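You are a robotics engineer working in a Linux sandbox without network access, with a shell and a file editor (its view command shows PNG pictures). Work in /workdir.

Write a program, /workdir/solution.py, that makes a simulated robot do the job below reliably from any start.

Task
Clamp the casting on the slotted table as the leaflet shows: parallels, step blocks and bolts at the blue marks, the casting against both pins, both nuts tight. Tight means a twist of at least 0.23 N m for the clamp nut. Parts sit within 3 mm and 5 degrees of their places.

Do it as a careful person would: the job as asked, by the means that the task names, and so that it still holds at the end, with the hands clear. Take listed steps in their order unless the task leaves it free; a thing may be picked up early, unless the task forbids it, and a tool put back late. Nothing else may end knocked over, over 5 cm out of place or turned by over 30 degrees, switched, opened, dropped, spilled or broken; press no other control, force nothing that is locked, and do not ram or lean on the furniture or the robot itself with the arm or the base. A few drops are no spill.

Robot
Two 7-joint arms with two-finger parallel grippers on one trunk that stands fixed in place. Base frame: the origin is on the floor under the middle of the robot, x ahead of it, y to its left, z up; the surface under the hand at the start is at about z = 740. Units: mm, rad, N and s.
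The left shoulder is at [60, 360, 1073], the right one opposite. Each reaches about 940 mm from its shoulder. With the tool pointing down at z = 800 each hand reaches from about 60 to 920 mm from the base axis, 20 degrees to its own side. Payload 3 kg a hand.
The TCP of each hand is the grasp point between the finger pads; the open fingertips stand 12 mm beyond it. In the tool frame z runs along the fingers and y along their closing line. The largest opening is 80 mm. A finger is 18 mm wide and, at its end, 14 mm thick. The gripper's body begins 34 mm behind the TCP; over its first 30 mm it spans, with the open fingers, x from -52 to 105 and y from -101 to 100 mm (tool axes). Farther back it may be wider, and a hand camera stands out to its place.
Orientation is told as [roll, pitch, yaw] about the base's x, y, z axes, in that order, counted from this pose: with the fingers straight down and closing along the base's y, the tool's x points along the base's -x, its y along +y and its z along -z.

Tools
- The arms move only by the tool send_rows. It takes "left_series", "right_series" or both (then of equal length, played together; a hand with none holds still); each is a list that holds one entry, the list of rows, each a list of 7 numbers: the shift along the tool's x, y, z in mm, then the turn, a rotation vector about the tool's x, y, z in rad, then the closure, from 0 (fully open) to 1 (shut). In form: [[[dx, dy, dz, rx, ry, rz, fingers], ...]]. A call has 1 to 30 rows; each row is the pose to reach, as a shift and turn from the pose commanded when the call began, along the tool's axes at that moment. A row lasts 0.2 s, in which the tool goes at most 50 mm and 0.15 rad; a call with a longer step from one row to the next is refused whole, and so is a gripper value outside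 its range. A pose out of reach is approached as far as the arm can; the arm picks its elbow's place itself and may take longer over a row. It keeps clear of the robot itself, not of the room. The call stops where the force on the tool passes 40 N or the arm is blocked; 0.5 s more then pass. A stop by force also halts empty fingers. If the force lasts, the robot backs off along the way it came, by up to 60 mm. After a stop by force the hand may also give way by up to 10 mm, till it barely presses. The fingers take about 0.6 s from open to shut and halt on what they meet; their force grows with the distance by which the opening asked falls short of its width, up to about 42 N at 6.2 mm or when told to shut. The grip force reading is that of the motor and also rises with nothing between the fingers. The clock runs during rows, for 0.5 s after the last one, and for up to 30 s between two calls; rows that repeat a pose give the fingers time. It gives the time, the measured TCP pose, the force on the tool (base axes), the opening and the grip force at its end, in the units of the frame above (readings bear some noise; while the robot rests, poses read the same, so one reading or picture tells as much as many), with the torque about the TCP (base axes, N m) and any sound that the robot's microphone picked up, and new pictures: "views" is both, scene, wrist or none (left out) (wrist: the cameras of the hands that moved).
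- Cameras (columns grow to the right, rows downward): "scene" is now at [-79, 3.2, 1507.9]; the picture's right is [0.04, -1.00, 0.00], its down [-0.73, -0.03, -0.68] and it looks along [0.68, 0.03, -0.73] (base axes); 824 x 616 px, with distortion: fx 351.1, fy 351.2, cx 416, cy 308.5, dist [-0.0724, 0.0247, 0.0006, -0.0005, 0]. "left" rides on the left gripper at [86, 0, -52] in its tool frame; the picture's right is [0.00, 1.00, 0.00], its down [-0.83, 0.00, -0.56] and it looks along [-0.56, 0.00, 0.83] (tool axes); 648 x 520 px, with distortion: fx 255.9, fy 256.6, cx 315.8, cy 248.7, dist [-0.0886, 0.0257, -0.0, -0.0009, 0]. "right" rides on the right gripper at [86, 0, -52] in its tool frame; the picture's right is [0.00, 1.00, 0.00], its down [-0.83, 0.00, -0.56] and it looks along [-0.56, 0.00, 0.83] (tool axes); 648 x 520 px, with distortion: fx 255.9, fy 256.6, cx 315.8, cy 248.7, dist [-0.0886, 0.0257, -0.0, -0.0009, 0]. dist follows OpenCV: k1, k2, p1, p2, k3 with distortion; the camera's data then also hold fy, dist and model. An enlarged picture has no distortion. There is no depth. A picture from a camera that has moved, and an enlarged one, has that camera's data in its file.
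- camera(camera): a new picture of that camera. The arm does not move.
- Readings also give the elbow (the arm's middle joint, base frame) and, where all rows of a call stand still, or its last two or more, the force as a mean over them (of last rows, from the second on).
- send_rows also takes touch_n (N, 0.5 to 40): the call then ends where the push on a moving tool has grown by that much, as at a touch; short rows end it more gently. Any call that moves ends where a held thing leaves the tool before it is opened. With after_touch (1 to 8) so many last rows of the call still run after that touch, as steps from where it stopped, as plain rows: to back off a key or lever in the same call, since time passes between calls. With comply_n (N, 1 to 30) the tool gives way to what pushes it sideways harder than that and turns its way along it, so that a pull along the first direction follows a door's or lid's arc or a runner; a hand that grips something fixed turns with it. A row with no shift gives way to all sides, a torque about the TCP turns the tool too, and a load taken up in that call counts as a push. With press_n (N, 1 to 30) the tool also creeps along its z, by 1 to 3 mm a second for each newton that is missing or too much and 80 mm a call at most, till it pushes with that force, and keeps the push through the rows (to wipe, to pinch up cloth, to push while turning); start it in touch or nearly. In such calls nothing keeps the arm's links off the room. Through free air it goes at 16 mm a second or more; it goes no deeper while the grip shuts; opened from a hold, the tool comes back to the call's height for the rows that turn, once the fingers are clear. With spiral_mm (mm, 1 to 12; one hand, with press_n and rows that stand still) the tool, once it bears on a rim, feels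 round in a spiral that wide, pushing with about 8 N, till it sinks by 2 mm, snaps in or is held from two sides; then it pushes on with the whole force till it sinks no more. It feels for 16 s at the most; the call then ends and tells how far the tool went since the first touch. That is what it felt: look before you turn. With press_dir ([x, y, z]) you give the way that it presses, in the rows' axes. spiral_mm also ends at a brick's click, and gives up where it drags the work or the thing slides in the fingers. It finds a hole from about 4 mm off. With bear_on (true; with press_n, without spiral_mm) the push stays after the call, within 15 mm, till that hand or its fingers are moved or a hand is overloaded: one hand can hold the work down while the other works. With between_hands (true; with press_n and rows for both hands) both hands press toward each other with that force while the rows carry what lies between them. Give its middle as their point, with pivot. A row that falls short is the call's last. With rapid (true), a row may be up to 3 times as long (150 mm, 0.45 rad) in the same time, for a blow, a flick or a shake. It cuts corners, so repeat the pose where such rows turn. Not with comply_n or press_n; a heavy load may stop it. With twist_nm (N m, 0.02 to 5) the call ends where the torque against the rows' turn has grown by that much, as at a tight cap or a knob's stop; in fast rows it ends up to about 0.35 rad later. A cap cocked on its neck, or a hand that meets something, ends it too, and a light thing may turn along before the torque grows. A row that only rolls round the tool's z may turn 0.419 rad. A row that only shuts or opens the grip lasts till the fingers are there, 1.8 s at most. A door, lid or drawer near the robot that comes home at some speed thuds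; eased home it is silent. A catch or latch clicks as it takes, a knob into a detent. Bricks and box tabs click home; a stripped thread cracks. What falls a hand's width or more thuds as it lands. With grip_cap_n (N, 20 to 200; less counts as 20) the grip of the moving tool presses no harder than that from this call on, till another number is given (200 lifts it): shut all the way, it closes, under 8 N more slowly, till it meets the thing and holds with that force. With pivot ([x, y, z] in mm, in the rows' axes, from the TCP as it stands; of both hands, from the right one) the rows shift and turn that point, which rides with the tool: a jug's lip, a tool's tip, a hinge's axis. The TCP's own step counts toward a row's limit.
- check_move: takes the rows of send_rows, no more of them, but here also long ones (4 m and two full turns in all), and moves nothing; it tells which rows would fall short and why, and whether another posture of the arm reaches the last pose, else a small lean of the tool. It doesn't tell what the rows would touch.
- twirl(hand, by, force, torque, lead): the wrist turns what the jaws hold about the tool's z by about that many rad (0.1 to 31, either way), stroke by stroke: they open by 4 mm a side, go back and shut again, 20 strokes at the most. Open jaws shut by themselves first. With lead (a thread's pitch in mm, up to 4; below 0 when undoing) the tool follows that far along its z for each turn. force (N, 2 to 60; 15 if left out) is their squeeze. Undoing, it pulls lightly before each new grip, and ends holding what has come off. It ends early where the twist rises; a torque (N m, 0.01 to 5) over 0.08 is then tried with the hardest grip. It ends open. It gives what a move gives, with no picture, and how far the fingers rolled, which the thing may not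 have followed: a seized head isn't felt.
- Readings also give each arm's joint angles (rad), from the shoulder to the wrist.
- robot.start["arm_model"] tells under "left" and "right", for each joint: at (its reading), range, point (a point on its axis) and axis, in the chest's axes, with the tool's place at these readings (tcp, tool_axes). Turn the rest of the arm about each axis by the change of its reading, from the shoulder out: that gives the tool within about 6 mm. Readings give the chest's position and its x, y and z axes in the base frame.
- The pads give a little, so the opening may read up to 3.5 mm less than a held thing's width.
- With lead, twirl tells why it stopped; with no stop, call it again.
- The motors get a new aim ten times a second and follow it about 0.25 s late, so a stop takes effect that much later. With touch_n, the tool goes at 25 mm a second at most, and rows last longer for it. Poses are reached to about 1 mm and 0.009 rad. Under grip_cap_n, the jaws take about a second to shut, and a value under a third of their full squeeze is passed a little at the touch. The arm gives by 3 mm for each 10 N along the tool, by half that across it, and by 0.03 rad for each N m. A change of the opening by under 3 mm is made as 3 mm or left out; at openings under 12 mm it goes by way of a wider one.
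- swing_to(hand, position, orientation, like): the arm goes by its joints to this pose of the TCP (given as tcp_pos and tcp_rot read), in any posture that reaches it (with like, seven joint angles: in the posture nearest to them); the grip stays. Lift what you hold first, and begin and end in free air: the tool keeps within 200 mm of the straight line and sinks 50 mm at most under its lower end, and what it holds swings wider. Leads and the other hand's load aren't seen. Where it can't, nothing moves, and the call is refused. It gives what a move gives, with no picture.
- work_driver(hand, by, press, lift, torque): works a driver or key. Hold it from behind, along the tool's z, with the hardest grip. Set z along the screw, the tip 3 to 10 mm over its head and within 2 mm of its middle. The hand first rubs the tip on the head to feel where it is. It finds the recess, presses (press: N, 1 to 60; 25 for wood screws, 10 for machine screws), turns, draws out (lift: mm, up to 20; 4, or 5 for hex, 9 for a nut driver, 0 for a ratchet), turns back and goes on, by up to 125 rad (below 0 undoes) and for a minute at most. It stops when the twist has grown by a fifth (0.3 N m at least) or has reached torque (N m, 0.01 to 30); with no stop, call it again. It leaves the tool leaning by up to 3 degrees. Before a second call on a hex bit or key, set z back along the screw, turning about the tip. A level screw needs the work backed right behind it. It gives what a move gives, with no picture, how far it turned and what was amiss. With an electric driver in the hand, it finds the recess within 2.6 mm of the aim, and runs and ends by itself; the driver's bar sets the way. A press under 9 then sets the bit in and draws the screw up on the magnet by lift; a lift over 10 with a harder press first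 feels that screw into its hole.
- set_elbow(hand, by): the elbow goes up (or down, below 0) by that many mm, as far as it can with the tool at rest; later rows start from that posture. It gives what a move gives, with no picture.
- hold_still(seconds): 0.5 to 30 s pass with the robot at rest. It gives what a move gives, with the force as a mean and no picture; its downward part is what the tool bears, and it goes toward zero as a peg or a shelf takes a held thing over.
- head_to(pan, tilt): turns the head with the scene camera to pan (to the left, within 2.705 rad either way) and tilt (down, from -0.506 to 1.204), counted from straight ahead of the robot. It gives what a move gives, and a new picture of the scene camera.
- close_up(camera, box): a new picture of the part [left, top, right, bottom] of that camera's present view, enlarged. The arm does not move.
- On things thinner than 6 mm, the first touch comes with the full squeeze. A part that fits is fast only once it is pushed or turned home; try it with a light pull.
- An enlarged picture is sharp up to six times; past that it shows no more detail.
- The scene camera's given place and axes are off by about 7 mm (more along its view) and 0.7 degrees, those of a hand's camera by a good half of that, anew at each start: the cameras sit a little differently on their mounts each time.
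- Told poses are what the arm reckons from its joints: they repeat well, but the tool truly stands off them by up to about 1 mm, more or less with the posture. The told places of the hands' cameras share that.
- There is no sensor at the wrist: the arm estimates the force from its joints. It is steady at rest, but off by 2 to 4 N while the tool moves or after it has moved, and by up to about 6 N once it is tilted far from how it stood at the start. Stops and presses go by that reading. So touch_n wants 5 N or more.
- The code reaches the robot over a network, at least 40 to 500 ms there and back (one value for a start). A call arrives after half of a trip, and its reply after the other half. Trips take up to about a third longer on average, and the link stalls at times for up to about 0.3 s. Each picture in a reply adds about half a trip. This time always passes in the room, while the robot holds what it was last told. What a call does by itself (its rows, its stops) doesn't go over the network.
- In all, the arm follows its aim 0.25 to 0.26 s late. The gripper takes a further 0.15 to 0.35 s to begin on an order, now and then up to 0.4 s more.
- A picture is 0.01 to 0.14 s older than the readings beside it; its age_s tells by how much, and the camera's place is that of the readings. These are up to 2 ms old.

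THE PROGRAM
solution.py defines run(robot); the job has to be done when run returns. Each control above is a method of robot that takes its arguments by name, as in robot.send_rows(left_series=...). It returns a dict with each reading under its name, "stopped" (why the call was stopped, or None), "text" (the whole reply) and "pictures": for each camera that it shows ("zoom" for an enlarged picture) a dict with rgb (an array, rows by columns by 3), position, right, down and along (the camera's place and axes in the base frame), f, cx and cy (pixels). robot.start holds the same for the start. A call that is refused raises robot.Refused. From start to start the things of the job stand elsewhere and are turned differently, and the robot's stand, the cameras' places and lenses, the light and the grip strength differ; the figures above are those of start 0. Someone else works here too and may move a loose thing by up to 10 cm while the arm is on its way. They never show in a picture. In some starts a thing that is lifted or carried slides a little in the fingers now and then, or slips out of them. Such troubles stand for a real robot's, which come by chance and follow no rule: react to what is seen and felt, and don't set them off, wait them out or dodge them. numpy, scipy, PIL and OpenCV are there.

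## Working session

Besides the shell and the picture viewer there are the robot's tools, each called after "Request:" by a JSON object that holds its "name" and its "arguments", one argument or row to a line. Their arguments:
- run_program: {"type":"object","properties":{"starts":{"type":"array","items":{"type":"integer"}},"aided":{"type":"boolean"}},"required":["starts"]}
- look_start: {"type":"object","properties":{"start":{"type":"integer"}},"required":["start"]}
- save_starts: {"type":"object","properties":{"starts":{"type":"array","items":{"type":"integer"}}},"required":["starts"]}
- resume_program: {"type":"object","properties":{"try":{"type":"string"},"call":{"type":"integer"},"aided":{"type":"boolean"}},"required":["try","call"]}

Start 0 reads:
time: 0.0
left_tcp_pos: [610.0, 343.3, 1058.2]
left_tcp_rot: [0.0, 0.0, 0.0]
left_wrist_force: [0.0, 0.0, 0.0]
left_wrist_torque: [0.0, 0.0, 0.0]
left_gripper_width: 79.9
left_grip_force: 0.0
left_joint angles: [0.03, 0.021, 0.002, 2.079, 0.0, 1.042, 0.031]
left_elbow: [148.9, 357.0, 1386.9]
right_tcp_pos: [528.8, -120.3, 1080.9]
right_tcp_rot: [0.0, 0.0, 0.0]
right_wrist_force: [0.0, 0.0, 0.0]
right_wrist_torque: [0.0, 0.0, 0.0]
right_gripper_width: 79.9
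right_grip_force: 0.1
right_joint angles: [0.387, -0.07, 0.082, 2.126, 0.007, 1.087, 0.468]
right_elbow: [112.8, -331.1, 1394.1]
chest position: [0.1, -0.1, 1073.0]
chest axes: [[1.0, 0.0004, 0.0], [-0.0004, 1.0, 0.0], [0.0, 0.0, 1.0]]
head pan, tilt: [0.038, 0.824]
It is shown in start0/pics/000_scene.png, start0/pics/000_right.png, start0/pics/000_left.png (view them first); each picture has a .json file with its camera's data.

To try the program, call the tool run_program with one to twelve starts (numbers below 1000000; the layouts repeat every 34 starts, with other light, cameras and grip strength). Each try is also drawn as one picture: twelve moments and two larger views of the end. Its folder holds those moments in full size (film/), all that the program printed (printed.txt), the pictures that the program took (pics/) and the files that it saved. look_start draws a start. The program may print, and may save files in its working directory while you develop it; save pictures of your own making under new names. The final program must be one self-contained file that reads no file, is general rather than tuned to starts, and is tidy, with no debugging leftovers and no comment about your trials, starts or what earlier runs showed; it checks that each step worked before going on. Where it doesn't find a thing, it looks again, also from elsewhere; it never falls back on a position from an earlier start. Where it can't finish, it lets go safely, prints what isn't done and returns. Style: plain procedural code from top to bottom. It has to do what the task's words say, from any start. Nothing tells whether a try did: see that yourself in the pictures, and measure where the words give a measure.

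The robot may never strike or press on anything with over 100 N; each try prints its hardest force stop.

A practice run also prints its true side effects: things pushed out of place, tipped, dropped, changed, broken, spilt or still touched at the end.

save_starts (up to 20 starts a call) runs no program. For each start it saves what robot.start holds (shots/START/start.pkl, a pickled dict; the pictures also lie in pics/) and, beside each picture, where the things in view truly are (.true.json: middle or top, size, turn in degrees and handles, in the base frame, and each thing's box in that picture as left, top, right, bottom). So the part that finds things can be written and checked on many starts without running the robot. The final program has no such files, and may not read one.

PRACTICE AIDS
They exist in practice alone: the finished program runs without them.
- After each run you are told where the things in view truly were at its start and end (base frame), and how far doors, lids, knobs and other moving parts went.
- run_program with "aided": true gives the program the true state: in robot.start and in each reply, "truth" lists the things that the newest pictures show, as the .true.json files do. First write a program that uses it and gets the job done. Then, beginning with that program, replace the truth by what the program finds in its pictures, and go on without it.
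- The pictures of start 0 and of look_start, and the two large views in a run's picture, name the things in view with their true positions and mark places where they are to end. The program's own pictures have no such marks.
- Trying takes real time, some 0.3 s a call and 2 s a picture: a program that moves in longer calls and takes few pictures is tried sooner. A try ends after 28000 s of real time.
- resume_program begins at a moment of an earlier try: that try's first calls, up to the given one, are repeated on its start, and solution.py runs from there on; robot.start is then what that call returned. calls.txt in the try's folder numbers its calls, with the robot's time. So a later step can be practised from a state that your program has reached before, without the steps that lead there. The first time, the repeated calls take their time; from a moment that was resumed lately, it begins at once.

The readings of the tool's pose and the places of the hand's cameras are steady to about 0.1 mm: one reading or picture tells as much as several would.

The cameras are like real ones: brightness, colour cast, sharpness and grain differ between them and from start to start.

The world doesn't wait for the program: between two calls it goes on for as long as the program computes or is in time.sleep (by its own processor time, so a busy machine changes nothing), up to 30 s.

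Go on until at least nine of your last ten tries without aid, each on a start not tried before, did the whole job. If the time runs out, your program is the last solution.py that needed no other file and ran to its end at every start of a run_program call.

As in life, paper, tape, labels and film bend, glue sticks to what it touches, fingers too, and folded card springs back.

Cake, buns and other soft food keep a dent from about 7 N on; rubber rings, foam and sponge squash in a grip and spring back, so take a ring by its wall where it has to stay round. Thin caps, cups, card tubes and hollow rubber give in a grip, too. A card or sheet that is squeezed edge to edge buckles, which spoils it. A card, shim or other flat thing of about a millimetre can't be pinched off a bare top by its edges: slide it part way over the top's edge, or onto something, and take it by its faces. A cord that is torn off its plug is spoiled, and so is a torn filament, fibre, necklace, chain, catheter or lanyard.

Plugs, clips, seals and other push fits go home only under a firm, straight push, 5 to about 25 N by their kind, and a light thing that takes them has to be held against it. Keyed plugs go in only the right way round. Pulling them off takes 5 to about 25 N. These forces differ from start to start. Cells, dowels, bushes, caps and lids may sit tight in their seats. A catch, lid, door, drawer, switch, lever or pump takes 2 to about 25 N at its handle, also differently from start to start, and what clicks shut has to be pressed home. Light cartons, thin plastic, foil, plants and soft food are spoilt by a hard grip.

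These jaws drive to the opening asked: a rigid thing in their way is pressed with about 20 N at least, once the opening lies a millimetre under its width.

```bash
cd /workdir; ls -laR . | head -50; cat start0/pics/*.json
```

```text
.:
total 16
drwxr-xr-x  4 agent agent 4096 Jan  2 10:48 .
drwxr-xr-x 22 root  root  4096 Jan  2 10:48 ..
drwxr-xr-x  2 agent agent 4096 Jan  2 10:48 pics
drwxr-xr-x  3 agent agent 4096 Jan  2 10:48 start0

./pics:
total 8
drwxr-xr-x 2 agent agent 4096 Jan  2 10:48 .
drwxr-xr-x 4 agent agent 4096 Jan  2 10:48 ..

./start0:
total 12
drwxr-xr-x 3 agent agent 4096 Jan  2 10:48 .
drwxr-xr-x 4 agent agent 4096 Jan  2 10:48 ..
drwxr-xr-x 2 agent agent 4096 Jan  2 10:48 pics

./start0/pics:
total 1768
drwxr-xr-x 2 agent agent   4096 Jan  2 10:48 .
drwxr-xr-x 3 agent agent   4096 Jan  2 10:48 ..
-rw-r--r-- 1 agent agent    270 Jan  1  1970 000_left.json
-rw-r--r-- 1 agent agent 505054 Jan  1  1970 000_left.png
-rw-r--r-- 1 agent agent    270 Jan  1  1970 000_right.json
-rw-r--r-- 1 agent agent 531112 Jan  1  1970 000_right.png
-rw-r--r-- 1 agent agent    272 Jan  1  1970 000_scene.json
-rw-r--r-- 1 agent agent 746880 Jan  1  1970 000_scene.png
{"position": [522.3, 343.0, 1111.2], "right": [-0.0005, 1.0, 0.0006], "down": [0.8267, 0.0001, 0.5627], "along": [0.5627, 0.0009, -0.8267], "f": 255.9, "cx": 315.8, "cy": 248.7, "fy": 256.6, "dist": [-0.0886, 0.0257, -0.0, -0.0009, 0], "model": "radial", "age_s": 0.047}{"position": [442.4, -121.9, 1133.0], "right": [-0.001, 1.0, -0.0004], "down": [0.8272, 0.0012, 0.5619], "along": [0.5619, 0.0003, -0.8272], "f": 255.9, "cx": 315.8, "cy": 248.7, "fy": 256.6, "dist": [-0.0886, 0.0257, -0.0, -0.0009, 0], "model": "radial", "age_s": 0.05}{"position": [-79.0, 3.2, 1507.9], "right": [0.039, -0.9992, 0.0], "down": [-0.7332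, -0.0286, -0.6794], "along": [0.6789, 0.0265, -0.7338], "f": 351.1, "cx": 416.0, "cy": 308.5, "fy": 351.2, "dist": [-0.0724, 0.0247, 0.0006, -0.0005, 0], "model": "radial", "age_s": 0.039}
```

View /workdir/start0/pics/000_scene.png

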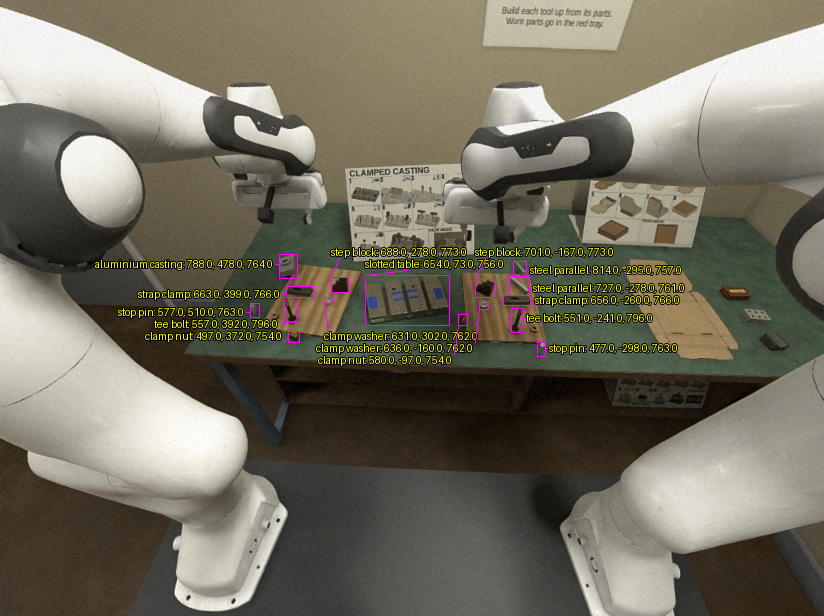

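View /workdir/start0/pics/000_right.png

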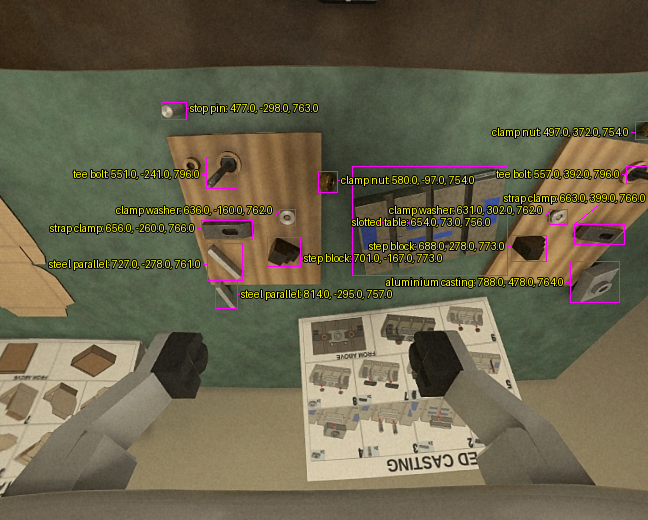

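View /workdir/start0/pics/000_left.png

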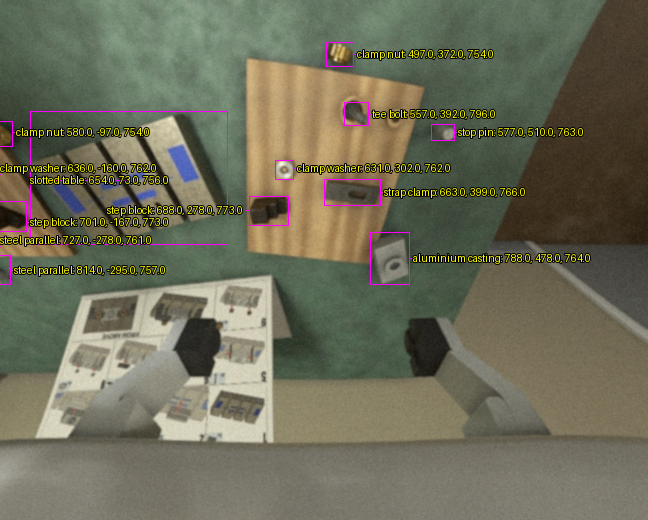

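```bash
cd /workdir; cat > solution.py <<'EOF'
import numpy as np, pickle
from PIL import Image
def run(robot):
    s = robot.start
    print({k:(v if k not in('pictures',) else list(v)) for k,v in s.items()})
    r = robot.close_up(camera="scene", box=[340,160,480,265]); print(r['text'])
    r = robot.close_up(camera="right", box=[290,290,540,490])
    r = robot.close_up(camera="right", box=[295,310,405,395])
    r = robot.close_up(camera="scene", box=[350,255,470,345])
    r = robot.close_up(camera="scene", box=[240,245,370,350])
    r = robot.close_up(camera="scene", box=[440,250,570,360])
    print({k:(v if k!='rgb' else v.shape) for k,v in r['pictures']['zoom'].items()})
EOF
nproc; free -g; python3 -V; pip list 2>/dev/null
```

```text
2
               total        used        free      shared  buff/cache   available
Mem:               3           0           3           0           0           3
Swap:              0           0           0
Python 3.13.15
```

Request:
{"name": "run_program", "arguments": {
  "starts": [0],
  "aided": true
}}

```text
start 0: the program ran to its end; ended at 4 s after 6 calls; force stops 0; side effects: none; picture: runs/001_start0/film.png
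truly, at the start (base frame, mm): slotted table middle [654.0, 73.0, 756.0], turned -76.0 degrees; aluminium casting middle [788.0, 478.0, 764.0], turned 18.0 degrees; stop pin middle [577.0, 510.0, 763.0], turned 59.0 degrees; tee bolt middle [557.0, 392.0, 796.0], turned -97.0 degrees; steel parallel middle [814.0, -295.0, 757.0], turned -169.0 degrees; step block middle [688.0, 278.0, 773.0], turned -176.0 degrees; strap clamp middle [663.0, 399.0, 766.0], turned -97.0 degrees; clamp washer middle [631.0, 302.0, 762.0], turned -97.0 degrees; stop pin middle [477.0, -298.0, 763.0], turned 46.0 degrees; tee bolt middle [551.0, -241.0, 796.0], turned -90.0 degrees; steel parallel middle [727.0, -278.0, 761.0], turned -146.0 degrees; step block middle [701.0, -167.0, 773.0], turned 148.0 degrees; strap clamp middle [656.0, -260.0, 766.0], turned -90.0 degrees; clamp washer middle [636.0, -160.0, 762.0], turned -90.0 degrees; clamp nut middle [497.0, 372.0, 754.0], turned 73.0 degrees; clamp nut middle [580.0, -97.0, 754.0], turned -51.0 degrees
truly, at the end (base frame, mm): slotted table middle [654.0, 73.0, 756.0], turned -76.0 degrees; aluminium casting middle [788.0, 478.0, 764.0], turned 18.0 degrees; stop pin middle [577.0, 510.0, 763.0], turned 59.0 degrees; tee bolt middle [557.0, 392.0, 796.0], turned -97.0 degrees; steel parallel middle [814.0, -295.0, 757.0], turned -169.0 degrees; step block middle [688.0, 278.0, 773.0], turned -176.0 degrees; strap clamp middle [663.0, 399.0, 766.0], turned -97.0 degrees; clamp washer middle [631.0, 302.0, 762.0], turned -97.0 degrees; stop pin middle [477.0, -298.0, 763.0], turned 46.0 degrees; tee bolt middle [551.0, -241.0, 796.0], turned -90.0 degrees; steel parallel middle [727.0, -278.0, 761.0], turned -146.0 degrees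; step block middle [701.0, -167.0, 773.0], turned 148.0 degrees; strap clamp middle [656.0, -260.0, 766.0], turned -90.0 degrees; clamp washer middle [636.0, -160.0, 762.0], turned -90.0 degrees; clamp nut middle [497.0, 372.0, 754.0], turned 73.0 degrees; clamp nut middle [580.0, -97.0, 754.0], turned -51.0 degrees
: 0, 'foot_top_z': [752.0, 794.0]}, {'name': 'strap clamp', 'centre': [656.0, -260.0, 766.0], 'size': [78.0, 26.0, 13.0], 'yaw': -90.0, 'tilt': 0, 'foot_top_z': [760.0, 773.0]}, {'name': 'clamp washer', 'centre': [636.0, -160.0, 762.0], 'size': [25.0, 25.0, 5.0], 'yaw': -90.0, 'tilt': 0, 'foot_top_z': [760.0, 765.0]}, {'name': 'clamp nut', 'centre': [497.0, 372.0, 754.0], 'size': [28.0, 28.0, 16.0], 'yaw': 73.0, 'tilt': 90, 'foot_top_z': [735.0, 773.0]}, {'name': 'clamp nut', 'centre': [580.0, -97.0, 754.0], 'size': [28.0, 28.0, 16.0], 'yaw': -51.0, 'tilt': 54, 'foot_top_z': [734.0, 774.0]}], 'pictures': ['scene', 'right', 'left'], 'arm_model': {'left': {'at': [0.02915, 0.02025, 0.00157, 2.07869, -0.00087, 1.04196, 0.03124], 'range': [[-2.86234, 2.86234], [-1.72788, 1.72788], [-2.86234, 2.86234], [0.10472, 3.03687], [-2.86234, 2.86234], [-0.57596, 3.12414], [-3.64774, 2.07694]], 'point': [[60.0, 360.0, 0.0], [60.0, 360.0, 0.0], [66.4, 359.8, 315.9], [148.8, 357.3, 314.3], [521.9, 345.7, 192.1], [521.9, 345.7, 192.1], [609.9, 343.1, 85.1]], 'axis': [[0.0, 0.0, -1.0], [0.0292, 0.9996, 0.0], [-0.0202, 0.0006, -0.9998], [0.0309, 0.9995, 0.0], [-0.8634, 0.0267, 0.5038], [0.0313, 0.9995, 0.0007], [-0.0008, -0.0006, 1.0]], 'slides': [False, False, False, False, False, False, False], 'tcp': [610.0, 343.1, -14.9], 'tool_axes': [[-1.0, -0.0001, -0.0008], [-0.0001, 1.0, 0.0006], [0.0008, 0.0006, -1.0]]}, 'right': {'at': [0.38834, -0.07016, 0.08238, 2.12511, 0.00646, 1.08647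, 0.46705], 'range': [[-2.86234, 2.86234], [-1.72788, 1.72788], [-2.86234, 2.86234], [0.10472, 3.03687], [-2.86234, 2.86234], [-0.57596, 3.12414], [-3.64774, 2.07694]], 'point': [[60.0, -360.0, 0.0], [60.0, -360.0, 0.0], [39.5, -368.4, 315.2], [112.9, -331.0, 321.0], [450.3, -160.1, 215.2], [450.3, -160.1, 215.2], [528.8, -120.5, 108.1]], 'axis': [[0.0, 0.0, 1.0], [-0.3786, 0.9256, 0.0], [-0.0648, -0.0265, 0.9975], [-0.4533, 0.8914, -0.0058], [0.79, 0.3987, -0.4657], [-0.4506, 0.8927, -0.0001], [-0.0001, -0.0001, -1.0]], 'slides': [False, False, False, False, False, False, False], 'tcp': [528.8, -120.5, 8.1], 'tool_axes': [[-1.0, -0.0005, 0.0001], [-0.0005, 1.0, -0.0001], [-0.0001, -0.0001, -1.0]]}}}
5.71 times; it has an f, cx and cy of its own
{'position': array([ -79. ,    3.3, 1507.9]), 'right': array([ 0.0386, -0.9993,  0.    ]), 'down': array([-0.7332, -0.0283, -0.6794]), 'along': array([ 0.6789,  0.0262, -0.7338]), 'f': 1927.2, 'cx': -83.6, 'cy': 326.5, 'age_s': 0.055, 'rgb': (613, 824, 3)}
```

Request:
{"name": "save_starts", "arguments": {
  "starts": [0,1,2,3,4,5,6,7,8,9,10,11,12,13,14,15,16]
}}

```text
shots/0: start.pkl, pics/000_scene.true.json, pics/000_right.true.json, pics/000_left.true.json
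shots/1: start.pkl, pics/000_scene.true.json, pics/000_right.true.json, pics/000_left.true.json
shots/2: start.pkl, pics/000_scene.true.json, pics/000_right.true.json, pics/000_left.true.json
shots/3: start.pkl, pics/000_scene.true.json, pics/000_right.true.json, pics/000_left.true.json
shots/4: start.pkl, pics/000_scene.true.json, pics/000_right.true.json, pics/000_left.true.json
shots/5: start.pkl, pics/000_scene.true.json, pics/000_right.true.json, pics/000_left.true.json
shots/6: start.pkl, pics/000_scene.true.json, pics/000_right.true.json, pics/000_left.true.json
shots/7: start.pkl, pics/000_scene.true.json, pics/000_right.true.json, pics/000_left.true.json
shots/8: start.pkl, pics/000_scene.true.json, pics/000_right.true.json, pics/000_left.true.json
shots/9: start.pkl, pics/000_scene.true.json, pics/000_right.true.json, pics/000_left.true.json
shots/10: start.pkl, pics/000_scene.true.json, pics/000_right.true.json, pics/000_left.true.json
shots/11: start.pkl, pics/000_scene.true.json, pics/000_right.true.json, pics/000_left.true.json
shots/12: start.pkl, pics/000_scene.true.json, pics/000_right.true.json, pics/000_left.true.json
shots/13: start.pkl, pics/000_scene.true.json, pics/000_right.true.json, pics/000_left.true.json
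shots/14: start.pkl, pics/000_scene.true.json, pics/000_right.true.json, pics/000_left.true.json
shots/15: start.pkl, pics/000_scene.true.json, pics/000_right.true.json, pics/000_left.true.json
shots/16: start.pkl, pics/000_scene.true.json, pics/000_right.true.json, pics/000_left.true.json
```

```bash
cd /workdir; ls -R runs; cat runs/001_start0/calls.txt; head -c 5000 runs/001_start0/printed.txt; cat shots/0/pics/000_scene.true.json
```

```text
runs:
001_start0

runs/001_start0:
calls.txt
film
film.png
pics
printed.txt
solution.py

runs/001_start0/film:
00_0s.png
01_0s.png
02_0s.png
03_0s.png
04_0s.png
05_0s.png
06_4s.png
07_4s.png
08_4s.png
09_4s.png
10_4s.png
11_4s.png

runs/001_start0/pics:
000_left.json
000_left.png
000_right.json
000_right.png
000_scene.json
000_scene.png
001_zoom.json
001_zoom.png
002_zoom.json
002_zoom.png
003_zoom.json
003_zoom.png
004_zoom.json
004_zoom.png
005_zoom.json
005_zoom.png
006_zoom.json
006_zoom.png
1 0.3 s close_up
2 0.8 s close_up
3 1.4 s close_up
4 2.0 s close_up
5 2.7 s close_up
6 3.3 s close_up
{'stopped': None, 'text': 'time: 0.0\nleft_tcp_pos: [610.0, 343.3, 1058.2]\nleft_tcp_rot: [0.0, 0.0, 0.0]\nleft_wrist_force: [0.0, 0.0, 0.0]\nleft_wrist_torque: [0.0, 0.0, 0.0]\nleft_gripper_width: 79.9\nleft_grip_force: 0.0\nleft_joint angles: [0.03, 0.021, 0.002, 2.079, 0.0, 1.042, 0.031]\nleft_elbow: [148.9, 357.0, 1386.9]\nright_tcp_pos: [528.8, -120.3, 1080.9]\nright_tcp_rot: [0.0, 0.0, 0.0]\nright_wrist_force: [0.0, 0.0, 0.0]\nright_wrist_torque: [0.0, 0.0, 0.0]\nright_gripper_width: 79.9\nright_grip_force: 0.1\nright_joint angles: [0.387, -0.07, 0.082, 2.126, 0.007, 1.087, 0.468]\nright_elbow: [112.8, -331.1, 1394.1]\nchest position: [0.1, -0.1, 1073.0]\nchest axes: [[1.0, 0.0004, 0.0], [-0.0004, 1.0, 0.0], [0.0, 0.0, 1.0]]\nhead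 pan, tilt: [0.038, 0.824]', 'time': 0.0, 'left_tcp_pos': [610.0, 343.3, 1058.2], 'left_tcp_rot': [0.0, 0.0, 0.0], 'left_wrist_force': [0.0, 0.0, 0.0], 'left_wrist_torque': [0.0, 0.0, 0.0], 'left_gripper_width': 79.9, 'left_grip_force': 0.0, 'left_joint angles': [0.03, 0.021, 0.002, 2.079, 0.0, 1.042, 0.031], 'left_elbow': [148.9, 357.0, 1386.9], 'right_tcp_pos': [528.8, -120.3, 1080.9], 'right_tcp_rot': [0.0, 0.0, 0.0], 'right_wrist_force': [0.0, 0.0, 0.0], 'right_wrist_torque': [0.0, 0.0, 0.0], 'right_gripper_width': 79.9, 'right_grip_force': 0.1, 'right_joint angles': [0.387, -0.07, 0.082, 2.126, 0.007, 1.087, 0.468], 'right_elbow': [112.8, -331.1, 1394.1], 'chest position': [0.1, -0.1, 1073.0], 'chest axes': [[1.0, 0.0004, 0.0], [-0.0004, 1.0, 0.0], [0.0, 0.0, 1.0]], 'head pan, tilt': [0.038, 0.824], 'truth': [{'name': 'slotted table', 'centre': [654.0, 73.0, 756.0], 'size': [230.0, 140.0, 32.0], 'yaw': -76.0, 'tilt': 0, 'foot_top_z': [740.0, 772.0]}, {'name': 'aluminium casting', 'centre': [788.0, 478.0, 764.0], 'size': [84.0, 52.0, 33.0], 'yaw': 18.0, 'tilt': 10, 'foot_top_z': [740.0, 787.0]}, {'name': 'stop pin', 'centre': [577.0, 510.0, 763.0], 'size': [14.0, 14.0, 46.0], 'yaw': 59.0, 'tilt': 0, 'foot_top_z': [740.0, 786.0]}, {'name': 'tee bolt', 'centre': [557.0, 392.0, 796.0], 'size': [18.0, 18.0, 87.0], 'yaw': -97.0, 'tilt': 0, 'foot_top_z': [752.0, 839.0]}, {'name': 'steel parallel', 'centre': [814.0, -295.0, 757.0], 'size': [76.0, 10.0, 18.0], 'yaw': -169.0, 'tilt': 12, 'foot_top_z': [740.0, 773.0]}, {'name': 'step block', 'centre': [688.0, 278.0, 773.0], 'size': [24.0, 48.0, 42.0], 'yaw': -176.0, 'tilt': 0, 'foot_top_z': [752.0, 794.0]}, {'name': 'strap clamp', 'centre': [663.0, 399.0, 766.0], 'size': [78.0, 26.0, 13.0], 'yaw': -97.0, 'tilt': 0, 'foot_top_z':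 [760.0, 773.0]}, {'name': 'clamp washer', 'centre': [631.0, 302.0, 762.0], 'size': [25.0, 25.0, 5.0], 'yaw': -97.0, 'tilt': 0, 'foot_top_z': [760.0, 765.0]}, {'name': 'stop pin', 'centre': [477.0, -298.0, 763.0], 'size': [14.0, 14.0, 46.0], 'yaw': 46.0, 'tilt': 0, 'foot_top_z': [740.0, 786.0]}, {'name': 'tee bolt', 'centre': [551.0, -241.0, 796.0], 'size': [18.0, 18.0, 87.0], 'yaw': -90.0, 'tilt': 0, 'foot_top_z': [752.0, 839.0]}, {'name': 'steel parallel', 'centre': [727.0, -278.0, 761.0], 'size': [76.0, 10.0, 18.0], 'yaw': -146.0, 'tilt': 0, 'foot_top_z': [752.0, 770.0]}, {'name': 'step block', 'centre': [701.0, -167.0, 773.0], 'size': [24.0, 48.0, 42.0], 'yaw': 148.0, 'tilt': 0, 'foot_top_z': [752.0, 794.0]}, {'name': 'strap clamp', 'centre': [656.0, -260.0, 766.0], 'size': [78.0, 26.0, 13.0], 'yaw': -90.0, 'tilt': 0, 'foot_top_z': [760.0, 773.0]}, {'name': 'clamp washer', 'centre': [636.0, -160.0, 762.0], 'size': [25.0, 25.0, 5.0], 'yaw': -90.0, 'tilt': 0, 'foot_top_z': [760.0, 765.0]}, {'name': 'clamp nut', 'centre': [497.0, 372.0, 754.0], 'size': [28.0, 28.0, 16.0], 'yaw': 73.0, 'tilt': 90, 'foot_top_z': [735.0, 773.0]}, {'name': 'clamp nut', 'centre': [580.0, -97.0, 754.0], 'size': [28.0, 28.0, 16.0], 'yaw': -51.0, 'tilt': 54, 'foot_top_z': [734.0, 774.0]}], 'pictures': ['scene', 'right', 'left'], 'arm_model': {'left': {'at': [0.02915, 0.02025, 0.00157, 2.07869, -0.00087, 1.04196, 0.03124], 'range': [[-2.86234, 2.86234], [-1.72788, 1.72788], [-2.86234, 2.86234], [0.10472, 3.03687], [-2.86234, 2.86234], [-0.57596, 3.12414], [-3.64774, 2.07694]], 'point': [[60.0, 360.0, 0.0], [60.0, 360.0, 0.0], [66.4, 359.8, 315.9], [148.8, 357.3, 314.3], [521.9, 345.7, 192.1], [521.9, 345.7, 192.1], [609.9, 343.1, 85.1]], 'axis': [[0.0, 0.0, -1.0], [0.0292, 0.9996, 0.0], [-0.0202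, 0.0006, -0.9998], [0.0309, 0.9995, 0.0], [-0.8634, 0.0267, 0.5038], [0.0313, 0.9995, 0.0007], [-0.0008, -0.0006, 1.0]], 'slides': [False, False, False, False, False, False, False], 'tcp': [610.0, 343.1, -14.9], 'tool_axes': [[-1.0, -0.0001, -0.0008], [-0.0001, 1.0, 0.0006], [0.0008, 0.0006, -1.0]]}, 'right': {'at': [0.38834, -0.07016, 0.08238, 2.12511, 0.00646, 1.08647, 0.46705], 'range': [[-2.86234, 2.86234], [-1.72788, 1.72788], [-2.86234, 2.86234], [0.10472, 3.03687], [-2.86234, 2.86234], [-0.57596, 3.12414], [-3.64774, 2.07694]], 'point': [[60.0, -360.0, 0.0], [60.0, -360.0, 0.0], [39.5, -368.4, 315.2], [112.9, -331.0, 321.0], [450.3, -{"time_s": 0.0, "things": [{"name": "slotted table", "centre": [654.0, 73.0, 756.0], "size": [230.0, 140.0, 32.0], "yaw": -76.0, "tilt": 0, "foot_top_z": [740.0, 772.0], "box": [365, 275, 449, 325]}, {"name": "aluminium casting", "centre": [788.0, 478.0, 764.0], "size": [84.0, 52.0, 33.0], "yaw": 18.0, "tilt": 10, "foot_top_z": [740.0, 787.0], "box": [279, 254, 297, 278]}, {"name": "stop pin", "centre": [577.0, 510.0, 763.0], "size": [14.0, 14.0, 46.0], "yaw": 59.0, "tilt": 0, "foot_top_z": [740.0, 786.0], "box": [250, 303, 259, 317]}, {"name": "tee bolt", "centre": [557.0, 392.0, 796.0], "size": [18.0, 18.0, 87.0], "yaw": -97.0, "tilt": 0, "foot_top_z": [752.0, 839.0], "box": [284, 297, 297, 322]}, {"name": "steel parallel", "centre": [814.0, -295.0, 757.0], "size": [76.0, 10.0, 18.0], "yaw": -169.0, "tilt": 12, "foot_top_z": [740.0, 773.0], "box": [513, 261, 526, 277]}, {"name": "step block", "centre": [688.0, 278.0, 773.0], "size": [24.0, 48.0, 42.0], "yaw": -176.0, "tilt": 0, "foot_top_z": [752.0, 794.0], "box": [331, 277, 348, 292]}, {"name": "strap clamp", "centre": [663.0, 399.0, 766.0], "size": [78.0, 26.0, 13.0], "yaw": -97.0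, "tilt": 0, "foot_top_z": [760.0, 773.0], "box": [286, 286, 314, 297]}, {"name": "clamp washer", "centre": [631.0, 302.0, 762.0], "size": [25.0, 25.0, 5.0], "yaw": -97.0, "tilt": 0, "foot_top_z": [760.0, 765.0], "box": [324, 297, 333, 303]}, {"name": "stop pin", "centre": [477.0, -298.0, 763.0], "size": [14.0, 14.0, 46.0], "yaw": 46.0, "tilt": 0, "foot_top_z": [740.0, 786.0], "box": [537, 342, 545, 356]}, {"name": "tee bolt", "centre": [551.0, -241.0, 796.0], "size": [18.0, 18.0, 87.0], "yaw": -90.0, "tilt": 0, "foot_top_z": [752.0, 839.0], "box": [511, 308, 522, 332]}, {"name": "steel parallel", "centre": [727.0, -278.0, 761.0], "size": [76.0, 10.0, 18.0], "yaw": -146.0, "tilt": 0, "foot_top_z": [752.0, 770.0], "box": [509, 276, 529, 295]}, {"name": "step block", "centre": [701.0, -167.0, 773.0], "size": [24.0, 48.0, 42.0], "yaw": 148.0, "tilt": 0, "foot_top_z": [752.0, 794.0], "box": [475, 279, 495, 297]}, {"name": "strap clamp", "centre": [656.0, -260.0, 766.0], "size": [78.0, 26.0, 13.0], "yaw": -90.0, "tilt": 0, "foot_top_z": [760.0, 773.0], "box": [503, 295, 531, 305]}, {"name": "clamp washer", "centre": [636.0, -160.0, 762.0], "size": [25.0, 25.0, 5.0], "yaw": -90.0, "tilt": 0, "foot_top_z": [760.0, 765.0], "box": [479, 301, 488, 309]}, {"name": "clamp nut", "centre": [497.0, 372.0, 754.0], "size": [28.0, 28.0, 16.0], "yaw": 73.0, "tilt": 90, "foot_top_z": [735.0, 773.0], "box": [288, 331, 299, 342]}, {"name": "clamp nut", "centre": [580.0, -97.0, 754.0], "size": [28.0, 28.0, 16.0], "yaw": -51.0, "tilt": 54, "foot_top_z": [734.0, 774.0], "box": [458, 314, 467, 325]}]}
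```

View /workdir/runs/001_start0/film.png

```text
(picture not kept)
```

View /workdir/runs/001_start0/pics/001_zoom.png

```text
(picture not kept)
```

View /workdir/runs/001_start0/pics/004_zoom.png

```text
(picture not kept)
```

View /workdir/runs/001_start0/pics/005_zoom.png

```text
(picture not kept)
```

View /workdir/runs/001_start0/pics/006_zoom.png

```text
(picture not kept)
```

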